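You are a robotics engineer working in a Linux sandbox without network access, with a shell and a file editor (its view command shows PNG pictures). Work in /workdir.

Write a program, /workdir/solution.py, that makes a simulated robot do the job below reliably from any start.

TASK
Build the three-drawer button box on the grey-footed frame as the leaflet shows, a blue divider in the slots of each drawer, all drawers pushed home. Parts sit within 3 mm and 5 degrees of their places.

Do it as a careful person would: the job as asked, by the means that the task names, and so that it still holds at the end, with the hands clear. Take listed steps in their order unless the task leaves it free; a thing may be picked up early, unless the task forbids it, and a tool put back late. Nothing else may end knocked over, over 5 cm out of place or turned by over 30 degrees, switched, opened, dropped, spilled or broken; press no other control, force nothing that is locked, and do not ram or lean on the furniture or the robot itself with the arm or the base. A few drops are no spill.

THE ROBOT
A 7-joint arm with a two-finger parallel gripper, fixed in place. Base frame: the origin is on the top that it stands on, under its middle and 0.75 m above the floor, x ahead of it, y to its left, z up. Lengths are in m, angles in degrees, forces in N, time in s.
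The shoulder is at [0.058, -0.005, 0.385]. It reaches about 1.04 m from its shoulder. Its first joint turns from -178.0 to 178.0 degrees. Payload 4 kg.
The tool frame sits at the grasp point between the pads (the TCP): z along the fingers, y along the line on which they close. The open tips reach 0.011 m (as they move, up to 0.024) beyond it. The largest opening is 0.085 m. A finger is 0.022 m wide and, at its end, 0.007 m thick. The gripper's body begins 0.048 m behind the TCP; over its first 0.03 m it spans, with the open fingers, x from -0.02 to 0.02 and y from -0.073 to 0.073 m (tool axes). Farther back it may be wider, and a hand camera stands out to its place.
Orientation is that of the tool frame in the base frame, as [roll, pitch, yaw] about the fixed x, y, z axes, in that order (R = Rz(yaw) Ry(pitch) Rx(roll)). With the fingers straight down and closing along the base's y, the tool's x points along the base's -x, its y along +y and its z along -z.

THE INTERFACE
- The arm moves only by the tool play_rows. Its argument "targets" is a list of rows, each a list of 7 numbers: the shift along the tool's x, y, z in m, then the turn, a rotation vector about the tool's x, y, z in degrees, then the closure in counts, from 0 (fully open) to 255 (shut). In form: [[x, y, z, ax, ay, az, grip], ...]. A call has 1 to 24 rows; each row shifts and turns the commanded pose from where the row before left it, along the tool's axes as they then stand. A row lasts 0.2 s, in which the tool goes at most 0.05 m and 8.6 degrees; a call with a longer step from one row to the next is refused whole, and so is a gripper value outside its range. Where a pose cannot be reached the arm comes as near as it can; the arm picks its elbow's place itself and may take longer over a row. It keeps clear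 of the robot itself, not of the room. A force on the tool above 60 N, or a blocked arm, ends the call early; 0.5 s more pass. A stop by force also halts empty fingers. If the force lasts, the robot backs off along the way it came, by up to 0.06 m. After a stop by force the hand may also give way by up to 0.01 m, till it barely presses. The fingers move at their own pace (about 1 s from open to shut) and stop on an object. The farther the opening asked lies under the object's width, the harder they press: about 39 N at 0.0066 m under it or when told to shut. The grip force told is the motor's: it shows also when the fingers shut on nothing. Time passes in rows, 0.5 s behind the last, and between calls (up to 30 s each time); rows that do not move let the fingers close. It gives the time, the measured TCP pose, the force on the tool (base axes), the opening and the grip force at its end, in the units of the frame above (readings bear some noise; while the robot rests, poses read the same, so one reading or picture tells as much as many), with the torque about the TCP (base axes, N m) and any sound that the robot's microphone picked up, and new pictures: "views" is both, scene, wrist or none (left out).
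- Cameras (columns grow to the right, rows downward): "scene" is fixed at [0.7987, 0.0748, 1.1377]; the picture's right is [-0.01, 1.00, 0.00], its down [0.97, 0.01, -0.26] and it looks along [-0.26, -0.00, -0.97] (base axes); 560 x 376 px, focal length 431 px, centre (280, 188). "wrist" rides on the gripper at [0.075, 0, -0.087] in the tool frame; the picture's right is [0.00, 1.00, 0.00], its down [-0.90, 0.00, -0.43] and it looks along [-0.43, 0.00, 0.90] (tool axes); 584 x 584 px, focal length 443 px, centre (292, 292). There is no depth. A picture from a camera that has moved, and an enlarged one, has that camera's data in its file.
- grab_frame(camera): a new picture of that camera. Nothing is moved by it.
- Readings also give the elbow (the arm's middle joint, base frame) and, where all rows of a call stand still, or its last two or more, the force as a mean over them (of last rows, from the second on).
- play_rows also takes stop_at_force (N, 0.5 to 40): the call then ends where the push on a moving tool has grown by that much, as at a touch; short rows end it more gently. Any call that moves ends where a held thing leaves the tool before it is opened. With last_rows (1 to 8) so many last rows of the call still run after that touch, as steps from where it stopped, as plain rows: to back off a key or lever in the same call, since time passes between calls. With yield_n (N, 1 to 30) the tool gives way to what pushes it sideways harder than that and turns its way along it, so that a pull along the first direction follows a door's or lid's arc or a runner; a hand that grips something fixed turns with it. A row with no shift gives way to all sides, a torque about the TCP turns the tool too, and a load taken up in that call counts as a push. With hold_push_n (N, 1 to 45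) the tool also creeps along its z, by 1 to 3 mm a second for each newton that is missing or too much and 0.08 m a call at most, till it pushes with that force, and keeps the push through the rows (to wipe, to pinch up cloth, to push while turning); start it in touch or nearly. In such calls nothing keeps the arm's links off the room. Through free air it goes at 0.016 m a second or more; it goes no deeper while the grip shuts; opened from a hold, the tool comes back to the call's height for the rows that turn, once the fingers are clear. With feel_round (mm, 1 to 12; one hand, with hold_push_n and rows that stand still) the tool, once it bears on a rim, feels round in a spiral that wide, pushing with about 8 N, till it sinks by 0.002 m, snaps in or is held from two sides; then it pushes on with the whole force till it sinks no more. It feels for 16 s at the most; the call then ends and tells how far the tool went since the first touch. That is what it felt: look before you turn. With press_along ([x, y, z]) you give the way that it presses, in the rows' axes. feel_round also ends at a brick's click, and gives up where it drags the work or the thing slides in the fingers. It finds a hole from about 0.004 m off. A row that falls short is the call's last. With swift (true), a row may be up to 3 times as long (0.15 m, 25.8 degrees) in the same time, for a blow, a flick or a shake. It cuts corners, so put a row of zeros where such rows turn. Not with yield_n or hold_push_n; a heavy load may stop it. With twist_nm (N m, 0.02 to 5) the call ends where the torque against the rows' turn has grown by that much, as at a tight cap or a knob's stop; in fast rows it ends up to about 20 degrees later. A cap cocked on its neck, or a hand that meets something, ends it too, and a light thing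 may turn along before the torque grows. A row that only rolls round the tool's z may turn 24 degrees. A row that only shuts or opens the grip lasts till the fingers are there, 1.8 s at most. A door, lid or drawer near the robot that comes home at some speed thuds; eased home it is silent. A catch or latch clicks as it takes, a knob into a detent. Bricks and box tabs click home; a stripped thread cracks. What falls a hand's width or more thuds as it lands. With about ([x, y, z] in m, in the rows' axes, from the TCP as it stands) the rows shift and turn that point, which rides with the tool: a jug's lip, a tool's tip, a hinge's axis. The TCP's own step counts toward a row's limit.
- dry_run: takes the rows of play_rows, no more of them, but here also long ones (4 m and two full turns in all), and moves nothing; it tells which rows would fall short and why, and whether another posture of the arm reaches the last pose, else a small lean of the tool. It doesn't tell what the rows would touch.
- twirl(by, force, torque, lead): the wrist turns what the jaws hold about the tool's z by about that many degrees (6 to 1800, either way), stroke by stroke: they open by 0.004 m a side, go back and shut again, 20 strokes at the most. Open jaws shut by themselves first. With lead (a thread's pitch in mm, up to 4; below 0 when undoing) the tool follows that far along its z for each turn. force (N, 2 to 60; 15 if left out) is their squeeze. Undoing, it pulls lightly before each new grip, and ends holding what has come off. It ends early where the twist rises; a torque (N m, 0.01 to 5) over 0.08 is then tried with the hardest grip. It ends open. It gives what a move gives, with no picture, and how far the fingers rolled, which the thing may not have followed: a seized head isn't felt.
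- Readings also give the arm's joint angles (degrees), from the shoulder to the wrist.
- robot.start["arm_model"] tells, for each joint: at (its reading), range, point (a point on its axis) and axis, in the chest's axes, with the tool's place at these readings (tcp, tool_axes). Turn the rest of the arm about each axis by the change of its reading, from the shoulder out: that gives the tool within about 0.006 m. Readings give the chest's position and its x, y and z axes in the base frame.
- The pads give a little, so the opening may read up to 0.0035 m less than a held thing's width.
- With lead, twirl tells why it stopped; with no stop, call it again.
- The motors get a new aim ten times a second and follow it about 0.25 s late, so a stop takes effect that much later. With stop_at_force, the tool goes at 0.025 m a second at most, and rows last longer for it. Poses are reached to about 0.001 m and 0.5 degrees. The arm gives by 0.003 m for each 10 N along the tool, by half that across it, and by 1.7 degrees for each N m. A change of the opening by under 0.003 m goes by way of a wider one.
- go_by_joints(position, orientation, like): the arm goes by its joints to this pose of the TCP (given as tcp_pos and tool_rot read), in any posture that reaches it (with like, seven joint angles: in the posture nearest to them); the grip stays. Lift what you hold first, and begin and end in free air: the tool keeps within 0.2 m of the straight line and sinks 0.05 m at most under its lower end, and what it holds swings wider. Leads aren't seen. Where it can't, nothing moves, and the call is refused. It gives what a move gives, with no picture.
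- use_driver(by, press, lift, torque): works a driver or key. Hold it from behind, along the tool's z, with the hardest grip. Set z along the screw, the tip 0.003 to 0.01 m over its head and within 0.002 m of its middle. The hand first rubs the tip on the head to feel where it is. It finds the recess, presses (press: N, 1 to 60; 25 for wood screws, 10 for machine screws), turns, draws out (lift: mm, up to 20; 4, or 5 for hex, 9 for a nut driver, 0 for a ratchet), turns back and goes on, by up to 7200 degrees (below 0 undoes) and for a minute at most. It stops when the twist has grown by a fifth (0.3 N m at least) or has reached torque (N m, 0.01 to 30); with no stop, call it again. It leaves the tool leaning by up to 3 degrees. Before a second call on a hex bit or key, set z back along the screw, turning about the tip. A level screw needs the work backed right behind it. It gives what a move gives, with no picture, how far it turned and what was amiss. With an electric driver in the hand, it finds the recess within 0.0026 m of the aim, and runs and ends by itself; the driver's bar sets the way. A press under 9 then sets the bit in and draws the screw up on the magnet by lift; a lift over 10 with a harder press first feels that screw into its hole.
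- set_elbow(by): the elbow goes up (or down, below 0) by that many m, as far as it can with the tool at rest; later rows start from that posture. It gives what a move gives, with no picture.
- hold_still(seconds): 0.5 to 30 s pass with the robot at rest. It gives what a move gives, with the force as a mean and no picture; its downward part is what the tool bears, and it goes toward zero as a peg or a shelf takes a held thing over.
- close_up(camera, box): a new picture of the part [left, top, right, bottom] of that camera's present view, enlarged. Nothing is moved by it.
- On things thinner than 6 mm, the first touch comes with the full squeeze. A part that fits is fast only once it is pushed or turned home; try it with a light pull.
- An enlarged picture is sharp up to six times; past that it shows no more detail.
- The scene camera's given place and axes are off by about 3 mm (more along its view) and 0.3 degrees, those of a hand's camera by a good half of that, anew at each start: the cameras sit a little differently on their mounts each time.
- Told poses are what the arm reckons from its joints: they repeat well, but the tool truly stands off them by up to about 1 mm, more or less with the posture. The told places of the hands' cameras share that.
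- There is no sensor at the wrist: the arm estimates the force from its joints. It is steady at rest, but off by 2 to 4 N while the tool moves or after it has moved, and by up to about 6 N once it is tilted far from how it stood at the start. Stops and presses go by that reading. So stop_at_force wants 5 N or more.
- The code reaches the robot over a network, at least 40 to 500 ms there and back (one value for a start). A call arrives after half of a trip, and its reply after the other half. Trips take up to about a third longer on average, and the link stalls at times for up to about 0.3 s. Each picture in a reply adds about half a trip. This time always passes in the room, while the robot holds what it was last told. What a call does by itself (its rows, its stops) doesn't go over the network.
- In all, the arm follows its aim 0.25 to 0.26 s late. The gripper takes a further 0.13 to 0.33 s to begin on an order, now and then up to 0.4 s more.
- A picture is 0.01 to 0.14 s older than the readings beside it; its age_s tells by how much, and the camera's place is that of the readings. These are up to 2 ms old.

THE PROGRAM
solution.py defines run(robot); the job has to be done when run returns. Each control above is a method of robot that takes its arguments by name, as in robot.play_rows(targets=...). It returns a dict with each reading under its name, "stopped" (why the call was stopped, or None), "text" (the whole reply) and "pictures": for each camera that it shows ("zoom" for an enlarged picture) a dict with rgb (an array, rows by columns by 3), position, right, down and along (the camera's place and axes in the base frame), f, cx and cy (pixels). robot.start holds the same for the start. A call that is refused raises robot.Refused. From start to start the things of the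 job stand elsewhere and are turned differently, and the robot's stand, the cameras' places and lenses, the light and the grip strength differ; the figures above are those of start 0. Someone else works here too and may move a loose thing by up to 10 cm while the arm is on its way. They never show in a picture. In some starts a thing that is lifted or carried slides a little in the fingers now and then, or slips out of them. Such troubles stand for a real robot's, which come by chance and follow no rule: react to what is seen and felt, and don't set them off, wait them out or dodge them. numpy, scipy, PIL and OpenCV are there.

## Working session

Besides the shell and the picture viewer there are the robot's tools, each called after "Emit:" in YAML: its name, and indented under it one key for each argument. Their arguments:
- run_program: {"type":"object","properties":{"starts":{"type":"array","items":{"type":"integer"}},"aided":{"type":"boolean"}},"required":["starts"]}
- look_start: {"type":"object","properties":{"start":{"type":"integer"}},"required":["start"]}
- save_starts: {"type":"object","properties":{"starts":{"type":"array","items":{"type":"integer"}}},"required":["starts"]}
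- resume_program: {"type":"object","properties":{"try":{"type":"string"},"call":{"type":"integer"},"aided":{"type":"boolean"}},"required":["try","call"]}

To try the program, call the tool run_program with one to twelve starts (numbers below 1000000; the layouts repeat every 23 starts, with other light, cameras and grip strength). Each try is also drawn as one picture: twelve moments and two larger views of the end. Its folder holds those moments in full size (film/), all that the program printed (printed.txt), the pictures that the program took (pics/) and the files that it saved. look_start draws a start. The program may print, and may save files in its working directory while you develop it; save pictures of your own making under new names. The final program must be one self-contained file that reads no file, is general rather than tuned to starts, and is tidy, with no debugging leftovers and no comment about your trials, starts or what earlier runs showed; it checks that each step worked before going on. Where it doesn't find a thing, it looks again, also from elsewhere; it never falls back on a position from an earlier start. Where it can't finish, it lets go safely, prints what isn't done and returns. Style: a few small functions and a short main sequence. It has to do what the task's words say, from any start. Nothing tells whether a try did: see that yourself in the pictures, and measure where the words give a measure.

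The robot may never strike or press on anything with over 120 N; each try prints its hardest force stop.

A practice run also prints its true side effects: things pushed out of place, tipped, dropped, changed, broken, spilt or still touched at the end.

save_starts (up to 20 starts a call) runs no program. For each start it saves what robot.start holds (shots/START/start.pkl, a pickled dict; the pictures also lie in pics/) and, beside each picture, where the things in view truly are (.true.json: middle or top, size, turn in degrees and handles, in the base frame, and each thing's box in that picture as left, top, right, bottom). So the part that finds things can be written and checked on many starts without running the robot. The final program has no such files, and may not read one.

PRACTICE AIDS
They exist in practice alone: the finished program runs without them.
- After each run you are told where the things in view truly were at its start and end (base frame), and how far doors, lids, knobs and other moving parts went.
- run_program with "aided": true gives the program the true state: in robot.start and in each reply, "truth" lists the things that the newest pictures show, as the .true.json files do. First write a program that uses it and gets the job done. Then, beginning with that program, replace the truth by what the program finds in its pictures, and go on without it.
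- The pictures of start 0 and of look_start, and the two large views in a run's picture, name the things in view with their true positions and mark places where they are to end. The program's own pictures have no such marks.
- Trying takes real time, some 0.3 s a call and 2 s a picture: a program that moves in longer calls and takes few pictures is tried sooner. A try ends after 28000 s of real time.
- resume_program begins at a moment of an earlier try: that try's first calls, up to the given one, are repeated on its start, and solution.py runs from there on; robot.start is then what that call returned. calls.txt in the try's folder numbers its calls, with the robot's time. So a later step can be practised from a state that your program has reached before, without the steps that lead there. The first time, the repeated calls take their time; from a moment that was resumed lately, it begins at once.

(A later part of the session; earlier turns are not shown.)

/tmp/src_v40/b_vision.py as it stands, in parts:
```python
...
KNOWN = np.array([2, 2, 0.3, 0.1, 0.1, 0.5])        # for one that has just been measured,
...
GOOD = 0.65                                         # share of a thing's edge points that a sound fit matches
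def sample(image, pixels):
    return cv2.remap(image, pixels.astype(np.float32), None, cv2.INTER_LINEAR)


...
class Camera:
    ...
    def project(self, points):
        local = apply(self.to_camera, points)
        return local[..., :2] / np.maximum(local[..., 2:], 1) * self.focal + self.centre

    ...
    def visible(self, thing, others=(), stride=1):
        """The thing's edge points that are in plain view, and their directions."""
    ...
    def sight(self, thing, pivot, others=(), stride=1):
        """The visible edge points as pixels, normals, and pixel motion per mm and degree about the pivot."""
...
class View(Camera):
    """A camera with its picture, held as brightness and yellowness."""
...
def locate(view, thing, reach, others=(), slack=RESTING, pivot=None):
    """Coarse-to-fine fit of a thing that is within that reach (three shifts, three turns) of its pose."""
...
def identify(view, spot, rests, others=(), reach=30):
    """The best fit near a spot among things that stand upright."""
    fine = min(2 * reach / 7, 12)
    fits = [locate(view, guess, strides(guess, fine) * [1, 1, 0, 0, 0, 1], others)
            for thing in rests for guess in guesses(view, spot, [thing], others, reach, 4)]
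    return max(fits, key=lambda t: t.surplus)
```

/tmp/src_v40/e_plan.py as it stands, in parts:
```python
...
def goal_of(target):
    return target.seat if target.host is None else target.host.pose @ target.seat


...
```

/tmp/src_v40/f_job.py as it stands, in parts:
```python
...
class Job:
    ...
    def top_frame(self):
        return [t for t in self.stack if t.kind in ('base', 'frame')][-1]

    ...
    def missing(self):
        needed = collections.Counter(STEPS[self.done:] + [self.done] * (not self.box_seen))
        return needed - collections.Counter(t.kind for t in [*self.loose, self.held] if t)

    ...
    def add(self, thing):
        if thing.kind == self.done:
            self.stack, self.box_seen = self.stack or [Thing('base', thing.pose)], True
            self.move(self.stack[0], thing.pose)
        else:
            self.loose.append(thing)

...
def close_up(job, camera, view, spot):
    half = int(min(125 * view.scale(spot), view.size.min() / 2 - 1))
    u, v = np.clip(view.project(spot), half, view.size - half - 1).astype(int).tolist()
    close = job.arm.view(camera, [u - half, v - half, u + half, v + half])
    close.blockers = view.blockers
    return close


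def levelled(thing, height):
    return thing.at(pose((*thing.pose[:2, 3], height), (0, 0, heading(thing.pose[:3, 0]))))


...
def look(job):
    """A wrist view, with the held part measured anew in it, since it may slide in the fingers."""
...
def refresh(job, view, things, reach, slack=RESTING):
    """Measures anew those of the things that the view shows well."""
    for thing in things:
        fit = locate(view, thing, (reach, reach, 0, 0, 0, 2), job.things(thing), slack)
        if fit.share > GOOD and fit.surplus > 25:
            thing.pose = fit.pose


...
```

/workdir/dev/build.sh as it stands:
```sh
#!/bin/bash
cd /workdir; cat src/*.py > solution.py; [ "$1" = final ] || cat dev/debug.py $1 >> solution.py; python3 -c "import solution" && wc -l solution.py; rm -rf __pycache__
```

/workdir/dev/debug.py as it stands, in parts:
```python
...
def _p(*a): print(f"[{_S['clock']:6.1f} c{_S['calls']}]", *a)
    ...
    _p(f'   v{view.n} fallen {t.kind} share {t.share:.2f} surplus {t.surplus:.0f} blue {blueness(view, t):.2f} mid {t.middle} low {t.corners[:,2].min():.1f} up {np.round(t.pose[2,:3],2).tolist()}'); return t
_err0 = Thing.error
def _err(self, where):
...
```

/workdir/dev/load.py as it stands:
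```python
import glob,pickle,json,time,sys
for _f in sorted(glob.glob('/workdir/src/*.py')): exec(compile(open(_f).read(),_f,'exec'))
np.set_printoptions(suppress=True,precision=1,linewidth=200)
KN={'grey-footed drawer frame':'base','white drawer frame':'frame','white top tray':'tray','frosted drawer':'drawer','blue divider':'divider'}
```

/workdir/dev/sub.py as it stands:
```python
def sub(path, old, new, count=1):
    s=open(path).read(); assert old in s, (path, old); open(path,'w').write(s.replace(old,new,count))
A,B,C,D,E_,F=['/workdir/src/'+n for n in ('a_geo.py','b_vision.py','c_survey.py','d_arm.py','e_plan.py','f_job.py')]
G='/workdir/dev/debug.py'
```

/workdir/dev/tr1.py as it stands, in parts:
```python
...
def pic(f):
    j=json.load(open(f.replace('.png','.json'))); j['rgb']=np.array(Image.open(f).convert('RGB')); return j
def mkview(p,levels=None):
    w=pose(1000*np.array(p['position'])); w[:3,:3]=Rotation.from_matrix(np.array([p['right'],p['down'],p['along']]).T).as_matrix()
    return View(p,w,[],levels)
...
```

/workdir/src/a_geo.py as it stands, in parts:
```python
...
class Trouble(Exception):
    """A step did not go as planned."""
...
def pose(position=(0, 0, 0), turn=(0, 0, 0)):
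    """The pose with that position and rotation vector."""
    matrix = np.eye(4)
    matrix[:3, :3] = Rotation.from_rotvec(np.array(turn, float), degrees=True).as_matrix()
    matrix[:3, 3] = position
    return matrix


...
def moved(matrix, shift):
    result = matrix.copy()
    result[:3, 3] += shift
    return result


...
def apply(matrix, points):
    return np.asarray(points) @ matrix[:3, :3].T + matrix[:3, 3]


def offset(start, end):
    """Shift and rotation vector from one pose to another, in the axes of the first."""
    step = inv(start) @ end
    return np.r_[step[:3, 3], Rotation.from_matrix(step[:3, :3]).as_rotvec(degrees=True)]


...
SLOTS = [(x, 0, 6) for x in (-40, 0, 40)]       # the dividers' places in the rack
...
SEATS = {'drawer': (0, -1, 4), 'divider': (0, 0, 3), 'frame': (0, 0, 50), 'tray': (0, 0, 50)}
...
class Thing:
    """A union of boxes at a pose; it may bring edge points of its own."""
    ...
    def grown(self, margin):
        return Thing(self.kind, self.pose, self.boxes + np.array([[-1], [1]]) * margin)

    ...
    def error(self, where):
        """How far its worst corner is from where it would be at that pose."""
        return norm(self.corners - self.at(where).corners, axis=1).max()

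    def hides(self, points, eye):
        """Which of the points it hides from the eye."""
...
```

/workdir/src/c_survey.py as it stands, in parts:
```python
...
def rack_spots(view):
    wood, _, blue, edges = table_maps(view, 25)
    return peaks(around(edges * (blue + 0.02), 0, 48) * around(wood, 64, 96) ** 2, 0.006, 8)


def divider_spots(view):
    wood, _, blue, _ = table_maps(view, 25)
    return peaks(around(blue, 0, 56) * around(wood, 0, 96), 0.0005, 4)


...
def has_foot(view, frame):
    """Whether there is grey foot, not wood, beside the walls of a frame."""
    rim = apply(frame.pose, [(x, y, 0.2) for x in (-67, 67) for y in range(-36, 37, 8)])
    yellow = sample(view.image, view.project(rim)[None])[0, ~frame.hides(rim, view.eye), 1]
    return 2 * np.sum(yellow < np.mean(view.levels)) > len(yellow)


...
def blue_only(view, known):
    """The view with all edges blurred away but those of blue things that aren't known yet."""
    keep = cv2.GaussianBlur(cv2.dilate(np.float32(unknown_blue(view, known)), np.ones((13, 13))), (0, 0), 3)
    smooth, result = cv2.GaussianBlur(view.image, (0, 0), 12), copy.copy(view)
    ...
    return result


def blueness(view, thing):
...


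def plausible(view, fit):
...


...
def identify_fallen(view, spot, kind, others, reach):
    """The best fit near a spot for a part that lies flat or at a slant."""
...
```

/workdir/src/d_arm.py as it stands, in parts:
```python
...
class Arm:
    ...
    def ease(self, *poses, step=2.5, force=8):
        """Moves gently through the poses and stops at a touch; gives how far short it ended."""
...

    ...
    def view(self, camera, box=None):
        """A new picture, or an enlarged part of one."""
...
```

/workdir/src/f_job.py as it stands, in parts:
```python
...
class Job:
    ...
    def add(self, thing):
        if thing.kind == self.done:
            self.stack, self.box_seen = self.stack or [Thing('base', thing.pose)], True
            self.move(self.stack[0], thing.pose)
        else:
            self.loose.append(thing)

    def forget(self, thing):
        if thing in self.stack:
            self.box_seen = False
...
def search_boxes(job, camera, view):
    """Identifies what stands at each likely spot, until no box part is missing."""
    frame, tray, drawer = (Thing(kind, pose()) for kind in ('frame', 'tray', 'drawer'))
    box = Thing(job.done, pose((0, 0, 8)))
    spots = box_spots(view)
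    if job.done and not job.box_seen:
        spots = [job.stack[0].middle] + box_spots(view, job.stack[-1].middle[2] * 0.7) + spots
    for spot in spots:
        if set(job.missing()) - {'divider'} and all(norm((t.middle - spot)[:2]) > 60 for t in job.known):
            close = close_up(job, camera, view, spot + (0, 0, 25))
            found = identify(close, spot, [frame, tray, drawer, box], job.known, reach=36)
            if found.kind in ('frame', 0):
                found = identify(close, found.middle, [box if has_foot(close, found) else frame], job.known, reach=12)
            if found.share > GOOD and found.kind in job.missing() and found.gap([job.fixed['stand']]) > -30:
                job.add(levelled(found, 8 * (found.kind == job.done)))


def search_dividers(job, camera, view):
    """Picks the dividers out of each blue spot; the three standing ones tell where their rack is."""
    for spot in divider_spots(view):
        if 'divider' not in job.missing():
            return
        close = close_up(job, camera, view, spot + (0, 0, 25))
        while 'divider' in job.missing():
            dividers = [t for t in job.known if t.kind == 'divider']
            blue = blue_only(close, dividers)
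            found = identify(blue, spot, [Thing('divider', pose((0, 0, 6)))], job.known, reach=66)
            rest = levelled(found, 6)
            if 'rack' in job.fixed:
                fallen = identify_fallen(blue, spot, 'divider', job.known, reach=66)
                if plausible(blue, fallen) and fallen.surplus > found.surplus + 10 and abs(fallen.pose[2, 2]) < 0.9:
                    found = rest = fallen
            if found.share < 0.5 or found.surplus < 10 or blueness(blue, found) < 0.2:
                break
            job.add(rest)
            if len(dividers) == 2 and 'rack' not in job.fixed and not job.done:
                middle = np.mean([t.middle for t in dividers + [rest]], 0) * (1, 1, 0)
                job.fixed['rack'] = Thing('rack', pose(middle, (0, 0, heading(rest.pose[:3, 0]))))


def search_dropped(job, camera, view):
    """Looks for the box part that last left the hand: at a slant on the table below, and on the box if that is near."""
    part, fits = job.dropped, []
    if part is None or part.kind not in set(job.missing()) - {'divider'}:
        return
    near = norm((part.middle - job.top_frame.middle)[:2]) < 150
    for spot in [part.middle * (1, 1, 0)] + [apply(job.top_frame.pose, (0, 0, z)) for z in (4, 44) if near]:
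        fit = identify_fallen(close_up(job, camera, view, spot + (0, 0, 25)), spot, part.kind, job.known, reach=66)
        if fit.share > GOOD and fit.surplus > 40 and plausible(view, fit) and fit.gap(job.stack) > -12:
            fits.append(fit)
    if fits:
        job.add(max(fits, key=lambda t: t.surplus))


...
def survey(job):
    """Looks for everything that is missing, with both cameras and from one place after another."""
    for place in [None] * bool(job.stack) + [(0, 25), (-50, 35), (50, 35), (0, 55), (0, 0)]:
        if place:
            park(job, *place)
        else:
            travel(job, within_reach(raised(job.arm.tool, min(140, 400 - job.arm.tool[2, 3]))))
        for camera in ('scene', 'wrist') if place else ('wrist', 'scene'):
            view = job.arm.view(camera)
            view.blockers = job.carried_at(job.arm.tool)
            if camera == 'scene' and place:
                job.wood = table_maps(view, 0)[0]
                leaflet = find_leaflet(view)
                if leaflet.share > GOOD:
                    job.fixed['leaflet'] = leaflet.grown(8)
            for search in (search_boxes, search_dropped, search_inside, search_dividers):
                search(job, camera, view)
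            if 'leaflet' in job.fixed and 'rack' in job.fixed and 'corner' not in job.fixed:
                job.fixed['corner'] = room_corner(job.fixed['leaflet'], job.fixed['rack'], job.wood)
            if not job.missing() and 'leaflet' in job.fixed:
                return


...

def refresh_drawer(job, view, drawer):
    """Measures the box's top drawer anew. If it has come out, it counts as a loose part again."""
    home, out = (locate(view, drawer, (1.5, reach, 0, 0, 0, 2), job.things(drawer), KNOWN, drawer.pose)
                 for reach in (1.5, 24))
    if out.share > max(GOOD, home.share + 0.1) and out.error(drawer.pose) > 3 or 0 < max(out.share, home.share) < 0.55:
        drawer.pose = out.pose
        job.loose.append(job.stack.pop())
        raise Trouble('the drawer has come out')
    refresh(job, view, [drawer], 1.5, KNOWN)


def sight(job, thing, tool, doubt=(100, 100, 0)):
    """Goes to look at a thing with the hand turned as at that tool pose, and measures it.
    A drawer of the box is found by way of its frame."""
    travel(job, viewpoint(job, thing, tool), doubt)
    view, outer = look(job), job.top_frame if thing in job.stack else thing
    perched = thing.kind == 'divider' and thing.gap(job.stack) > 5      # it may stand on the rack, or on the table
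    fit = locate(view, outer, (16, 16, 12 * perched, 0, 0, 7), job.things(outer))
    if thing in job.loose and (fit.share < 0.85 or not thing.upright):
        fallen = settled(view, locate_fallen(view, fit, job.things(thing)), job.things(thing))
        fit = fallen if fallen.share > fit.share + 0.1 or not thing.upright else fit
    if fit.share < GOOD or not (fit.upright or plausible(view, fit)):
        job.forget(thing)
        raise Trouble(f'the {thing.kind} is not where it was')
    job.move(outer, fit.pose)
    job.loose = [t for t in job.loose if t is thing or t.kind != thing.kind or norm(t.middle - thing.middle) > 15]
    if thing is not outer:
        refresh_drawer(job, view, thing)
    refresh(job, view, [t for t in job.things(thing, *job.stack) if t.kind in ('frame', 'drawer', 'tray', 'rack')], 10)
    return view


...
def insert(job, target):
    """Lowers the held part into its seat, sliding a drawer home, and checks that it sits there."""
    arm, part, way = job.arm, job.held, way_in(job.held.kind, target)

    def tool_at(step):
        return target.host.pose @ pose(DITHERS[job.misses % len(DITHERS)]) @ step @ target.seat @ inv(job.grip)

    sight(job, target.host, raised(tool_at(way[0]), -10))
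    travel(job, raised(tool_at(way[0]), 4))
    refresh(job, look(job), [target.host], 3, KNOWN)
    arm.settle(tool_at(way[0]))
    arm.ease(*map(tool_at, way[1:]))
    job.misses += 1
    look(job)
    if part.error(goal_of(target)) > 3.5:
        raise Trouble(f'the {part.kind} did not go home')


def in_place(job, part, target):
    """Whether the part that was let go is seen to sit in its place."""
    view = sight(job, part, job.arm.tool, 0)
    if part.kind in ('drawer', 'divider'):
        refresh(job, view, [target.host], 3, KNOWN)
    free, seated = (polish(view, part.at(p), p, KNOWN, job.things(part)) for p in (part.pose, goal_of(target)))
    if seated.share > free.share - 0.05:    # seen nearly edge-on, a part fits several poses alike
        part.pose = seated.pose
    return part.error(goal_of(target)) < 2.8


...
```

View /tmp/m140.png

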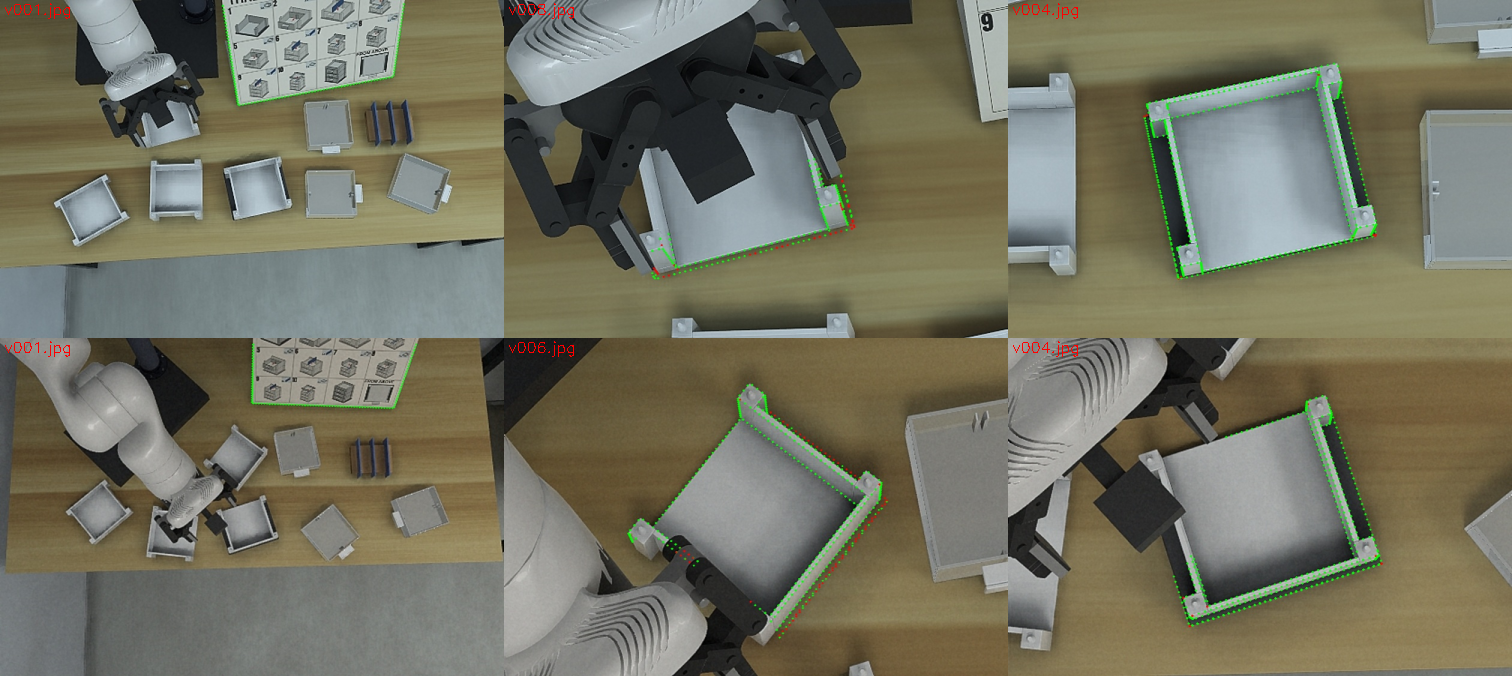

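```bash
cd /workdir; cat > /tmp/e2.py <<'E'
exec(open('/workdir/dev/sub.py').read())
sub(C, '''    """Whether there is grey foot, not wood, beside the walls of a frame."""
    rim = apply(frame.pose, [(x, y, 0.2) for x in (-67, 67) for y in range(-36, 37, 8)])
    yellow = sample(view.image, view.project(rim)[None])[0, ~frame.hides(rim, view.eye), 1]
    return 2 * np.sum(yellow < np.mean(view.levels)) > len(yellow)
''', '''    """Whether there is grey foot, not wood, beside the walls of a frame; None where that can't be seen."""
    rim = np.array([(x, y, 0.2) for x in (-67, 67) for y in range(-36, 37, 8)])
    rim, _ = view.visible(Thing('frame', frame.pose, edges=(rim, rim)), [frame, *(t.grown(8) for t in view.blockers)])
    if len(rim) < 5:
        return None
    return np.median(sample(view.image, view.project(rim)[None])[0, :, 1]) < np.mean(view.levels)
''')
sub(F, '''        else:
            self.loose.append(thing)

    def forget''', '''        else:
            self.loose = [t for t in self.loose if t.kind != thing.kind or norm(t.middle - thing.middle) > 15] + [thing]

    def accounts_for(self, spot):
        return any(norm((t.middle - spot)[:2]) < 60 for t in self.known)

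    def forget''')
sub(F, '''        if set(job.missing()) - {'divider'} and all(norm((t.middle - spot)[:2]) > 60 for t in job.known):
''', '''        if set(job.missing()) - {'divider'} and not job.accounts_for(spot):
''')
sub(F, '''                found = identify(close, found.middle, [box if has_foot(close, found) else frame], job.known, reach=12)
''', '''                if (footed := has_foot(close, found)) is None:
                    continue
                found = identify(close, found.middle, [box if footed else frame], job.known, reach=12)
''')
s=open(F).read()
a=s.index('def search_dividers'); b=s.index('def search_dropped')
s=s[:a]+'''def search_rack(job, camera, view):
    """Finds the rack, with the dividers that stand in it to begin with."""
    for spot in rack_spots(view):
        if 'rack' not in job.fixed and not job.accounts_for(spot):
            close = close_up(job, camera, view, spot + (0, 0, 25))
            found = identify(close, spot, [Thing('full rack', pose())], job.known, reach=36)
            if found.share > GOOD and found.surplus > 80:
                job.fixed['rack'] = Thing('rack', levelled(found, 0).pose)
                job.loose += [Thing('divider', job.fixed['rack'].pose @ pose(slot)) for slot in SLOTS]


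def divider_near(job, close, spot):
    """A divider, standing or fallen, that accounts for blue which the known ones don't."""
    blue = blue_only(close, [t for t in job.known if t.kind == 'divider'])
    standing = identify(blue, spot, [Thing('divider', pose((0, 0, 6)))], job.known, reach=66)
    fallen = identify_fallen(blue, spot, 'divider', job.known, reach=66)
    lies = plausible(blue, fallen) and fallen.surplus > standing.surplus + 10 and abs(fallen.pose[2, 2]) < 0.9
    found = fallen if lies else standing
    if found.share < 0.5 or found.surplus < 10 or blueness(blue, found) < 0.2:
        return None
    return found if lies else levelled(found, 6)


def search_dividers(job, camera, view):
    """Picks the dividers that have got lost out of each blue spot."""
    for spot in divider_spots(view) * ('rack' in job.fixed):
        if 'divider' in job.missing():
            close = close_up(job, camera, view, spot + (0, 0, 25))
            for _ in SLOTS:
                if 'divider' not in job.missing() or (found := divider_near(job, close, spot)) is None:
                    break
                job.add(found)


'''+s[b:]
open(F,'w').write(s)
sub(F, "(search_boxes, search_dropped, search_inside, search_dividers)", "(search_boxes, search_rack, search_dropped, search_inside, search_dividers)")
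sub(F, '''    job.loose = [t for t in job.loose if t is thing or t.kind != thing.kind or norm(t.middle - thing.middle) > 15]
    if thing is not outer:
''', '''    if thing in job.loose:
        job.add(thing)      # in case it has been counted twice
    if thing is not outer:
''')
E
python3 /tmp/e2.py; awk 'length>120' src/*.py
cat > /tmp/d44.py <<'E'
__name__='x'
exec(open('/workdir/dev/tr1.py').read())
d='/workdir/runs/041_start44/pics'
lens=pic(d+'/000_wrist.png'); lv=View(lens,pose()).levels
for f in sorted(glob.glob(d+'/*_wrist.png'))[-16:]:
    v=mkview(pic(f),lv)
    fr=Thing('frame',pose((577,236,108),(0,0,173))); dr=Thing('drawer',fr.pose@pose(SEATS['drawer']))
    fr=locate(v,fr,(6,6,0,0,0,2),[dr]); 
    dr=locate(v,Thing('drawer',fr.pose@pose(SEATS['drawer'])),(2,4,0,0,0,2),[fr],KNOWN)
    print(os.path.basename(f),f'{fr.share:.2f} {fr.count} {dr.share:.2f} {dr.count}',offset(fr.pose@pose(SEATS['drawer']),dr.pose))
E
python3 /tmp/d44.py
```

```text
222_wrist.png 0.00 0 0.00 0 [ 0.  0.  0.  0.  0. -0.]
228_wrist.png 0.49 300 0.14 360 [-0.1  4.6  0.  -0.  -0.  -4.2]
231_wrist.png 0.47 127 0.08 246 [-2.9 -0.1 -0.   0.  -0.   0.9]
238_wrist.png 0.76 62 0.92 140 [ 4.4 -1.7 -0.5  0.1  0.  -2.1]
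242_wrist.png 0.85 300 0.83 397 [-0.6 -0.1  0.1 -0.  -0.1  0.1]
247_wrist.png 0.00 0 0.00 0 [ 0.  0.  0.  0.  0. -0.]
257_wrist.png 0.92 193 0.90 324 [-0.5  0.   0.  -0.   0.  -0. ]
261_wrist.png 0.94 242 0.80 276 [-0.5 -0.7 -0.1  0.   0.  -0.1]
267_wrist.png 0.74 210 0.73 162 [-0.5 -2.7  0.2  0.1  0.   1.5]
271_wrist.png 0.89 57 0.71 187 [ 0.2 -2.5 -0.4 -0.   0.   0.5]
278_wrist.png 0.00 0 0.00 0 [ 0.  0.  0.  0.  0. -0.]
282_wrist.png 0.00 0 0.00 0 [ 0.  0.  0.  0.  0. -0.]
291_wrist.png 0.77 298 0.73 392 [ 0.6 -2.1 -0.  -0.   0.   0.2]
294_wrist.png 0.54 155 0.28 397 [-0.6 -4.4  0.   0.  -0.   2.3]
297_wrist.png 0.71 205 0.43 392 [ 2.1 -1.  -0.1  0.  -0.   0.1]
301_wrist.png 0.56 300 0.38 394 [-3.9 -1.1  0.   0.   0.  -0.3]
```

```bash
cd /workdir; cat > /tmp/e3.py <<'E'
exec(open('/workdir/dev/sub.py').read())
sub(F, '''def refresh_drawer(job, view, drawer):
''', '''def drawn_out(job, view, drawer):
    """How far the box's top drawer stands out from its home, with both it and its frame measured anew."""
    refresh(job, view, [job.top_frame, drawer], 3, KNOWN)
    return -offset(job.top_frame.pose @ pose(SEATS['drawer']), drawer.pose)[1]


def refresh_drawer(job, view, drawer):
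''')
sub(F, '''    job.misses += 1
    look(job)
    if part.error(goal_of(target)) > 3.5:
        raise Trouble(f'the {part.kind} did not go home')
''', '''    job.misses += 1
    view = look(job)
    out = drawn_out(job, view, target.host) if part.kind == 'divider' else 0
    if part.error(goal_of(target)) > 3.5:
        raise Trouble(f'the {part.kind} did not go home')
    if out > 1:         # the divider has dragged its drawer along, and pushes it back
        back = target.host.pose[:3, 1]
        arm.ease(moved(arm.tool, back * (out + 1)))
        part.pose, target.host.pose = (moved(t.pose, back * out) for t in (part, target.host))
''')
sub(F, '''    """Whether the part that was let go is seen to sit in its place."""
    view = sight(job, part, job.arm.tool, 0)
    if part.kind in ('drawer', 'divider'):
        refresh(job, view, [target.host], 3, KNOWN)
''', '''    """Whether the part that was let go is seen to sit in its place, and a divider's drawer to be home still."""
    view = sight(job, part, job.arm.tool, 0)
    if part.kind == 'drawer':
        refresh(job, view, [target.host], 3, KNOWN)
    elif part.kind == 'divider' and drawn_out(job, view, target.host) > 2.4:
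        return False
''')
sub(G, "_err0 = Thing.error", '''_drawn0 = drawn_out
def drawn_out(job, view, drawer):
    o = _drawn0(job, view, drawer); _p(f'   v{view.n} drawn_out {_sy._getframe(1).f_code.co_name} {o:.1f}'); return o
_foot0 = has_foot
def has_foot(view, frame):
    o = _foot0(view, frame); _p(f'   v{view.n} has_foot {o}'); return o
_err0 = Thing.error''')
E
grep -n "G *=" dev/sub.py; python3 /tmp/e3.py; awk 'length>120' src/*.py; dev/build.sh
```

```text
4:G='/workdir/dev/debug.py'
1684 solution.py
```

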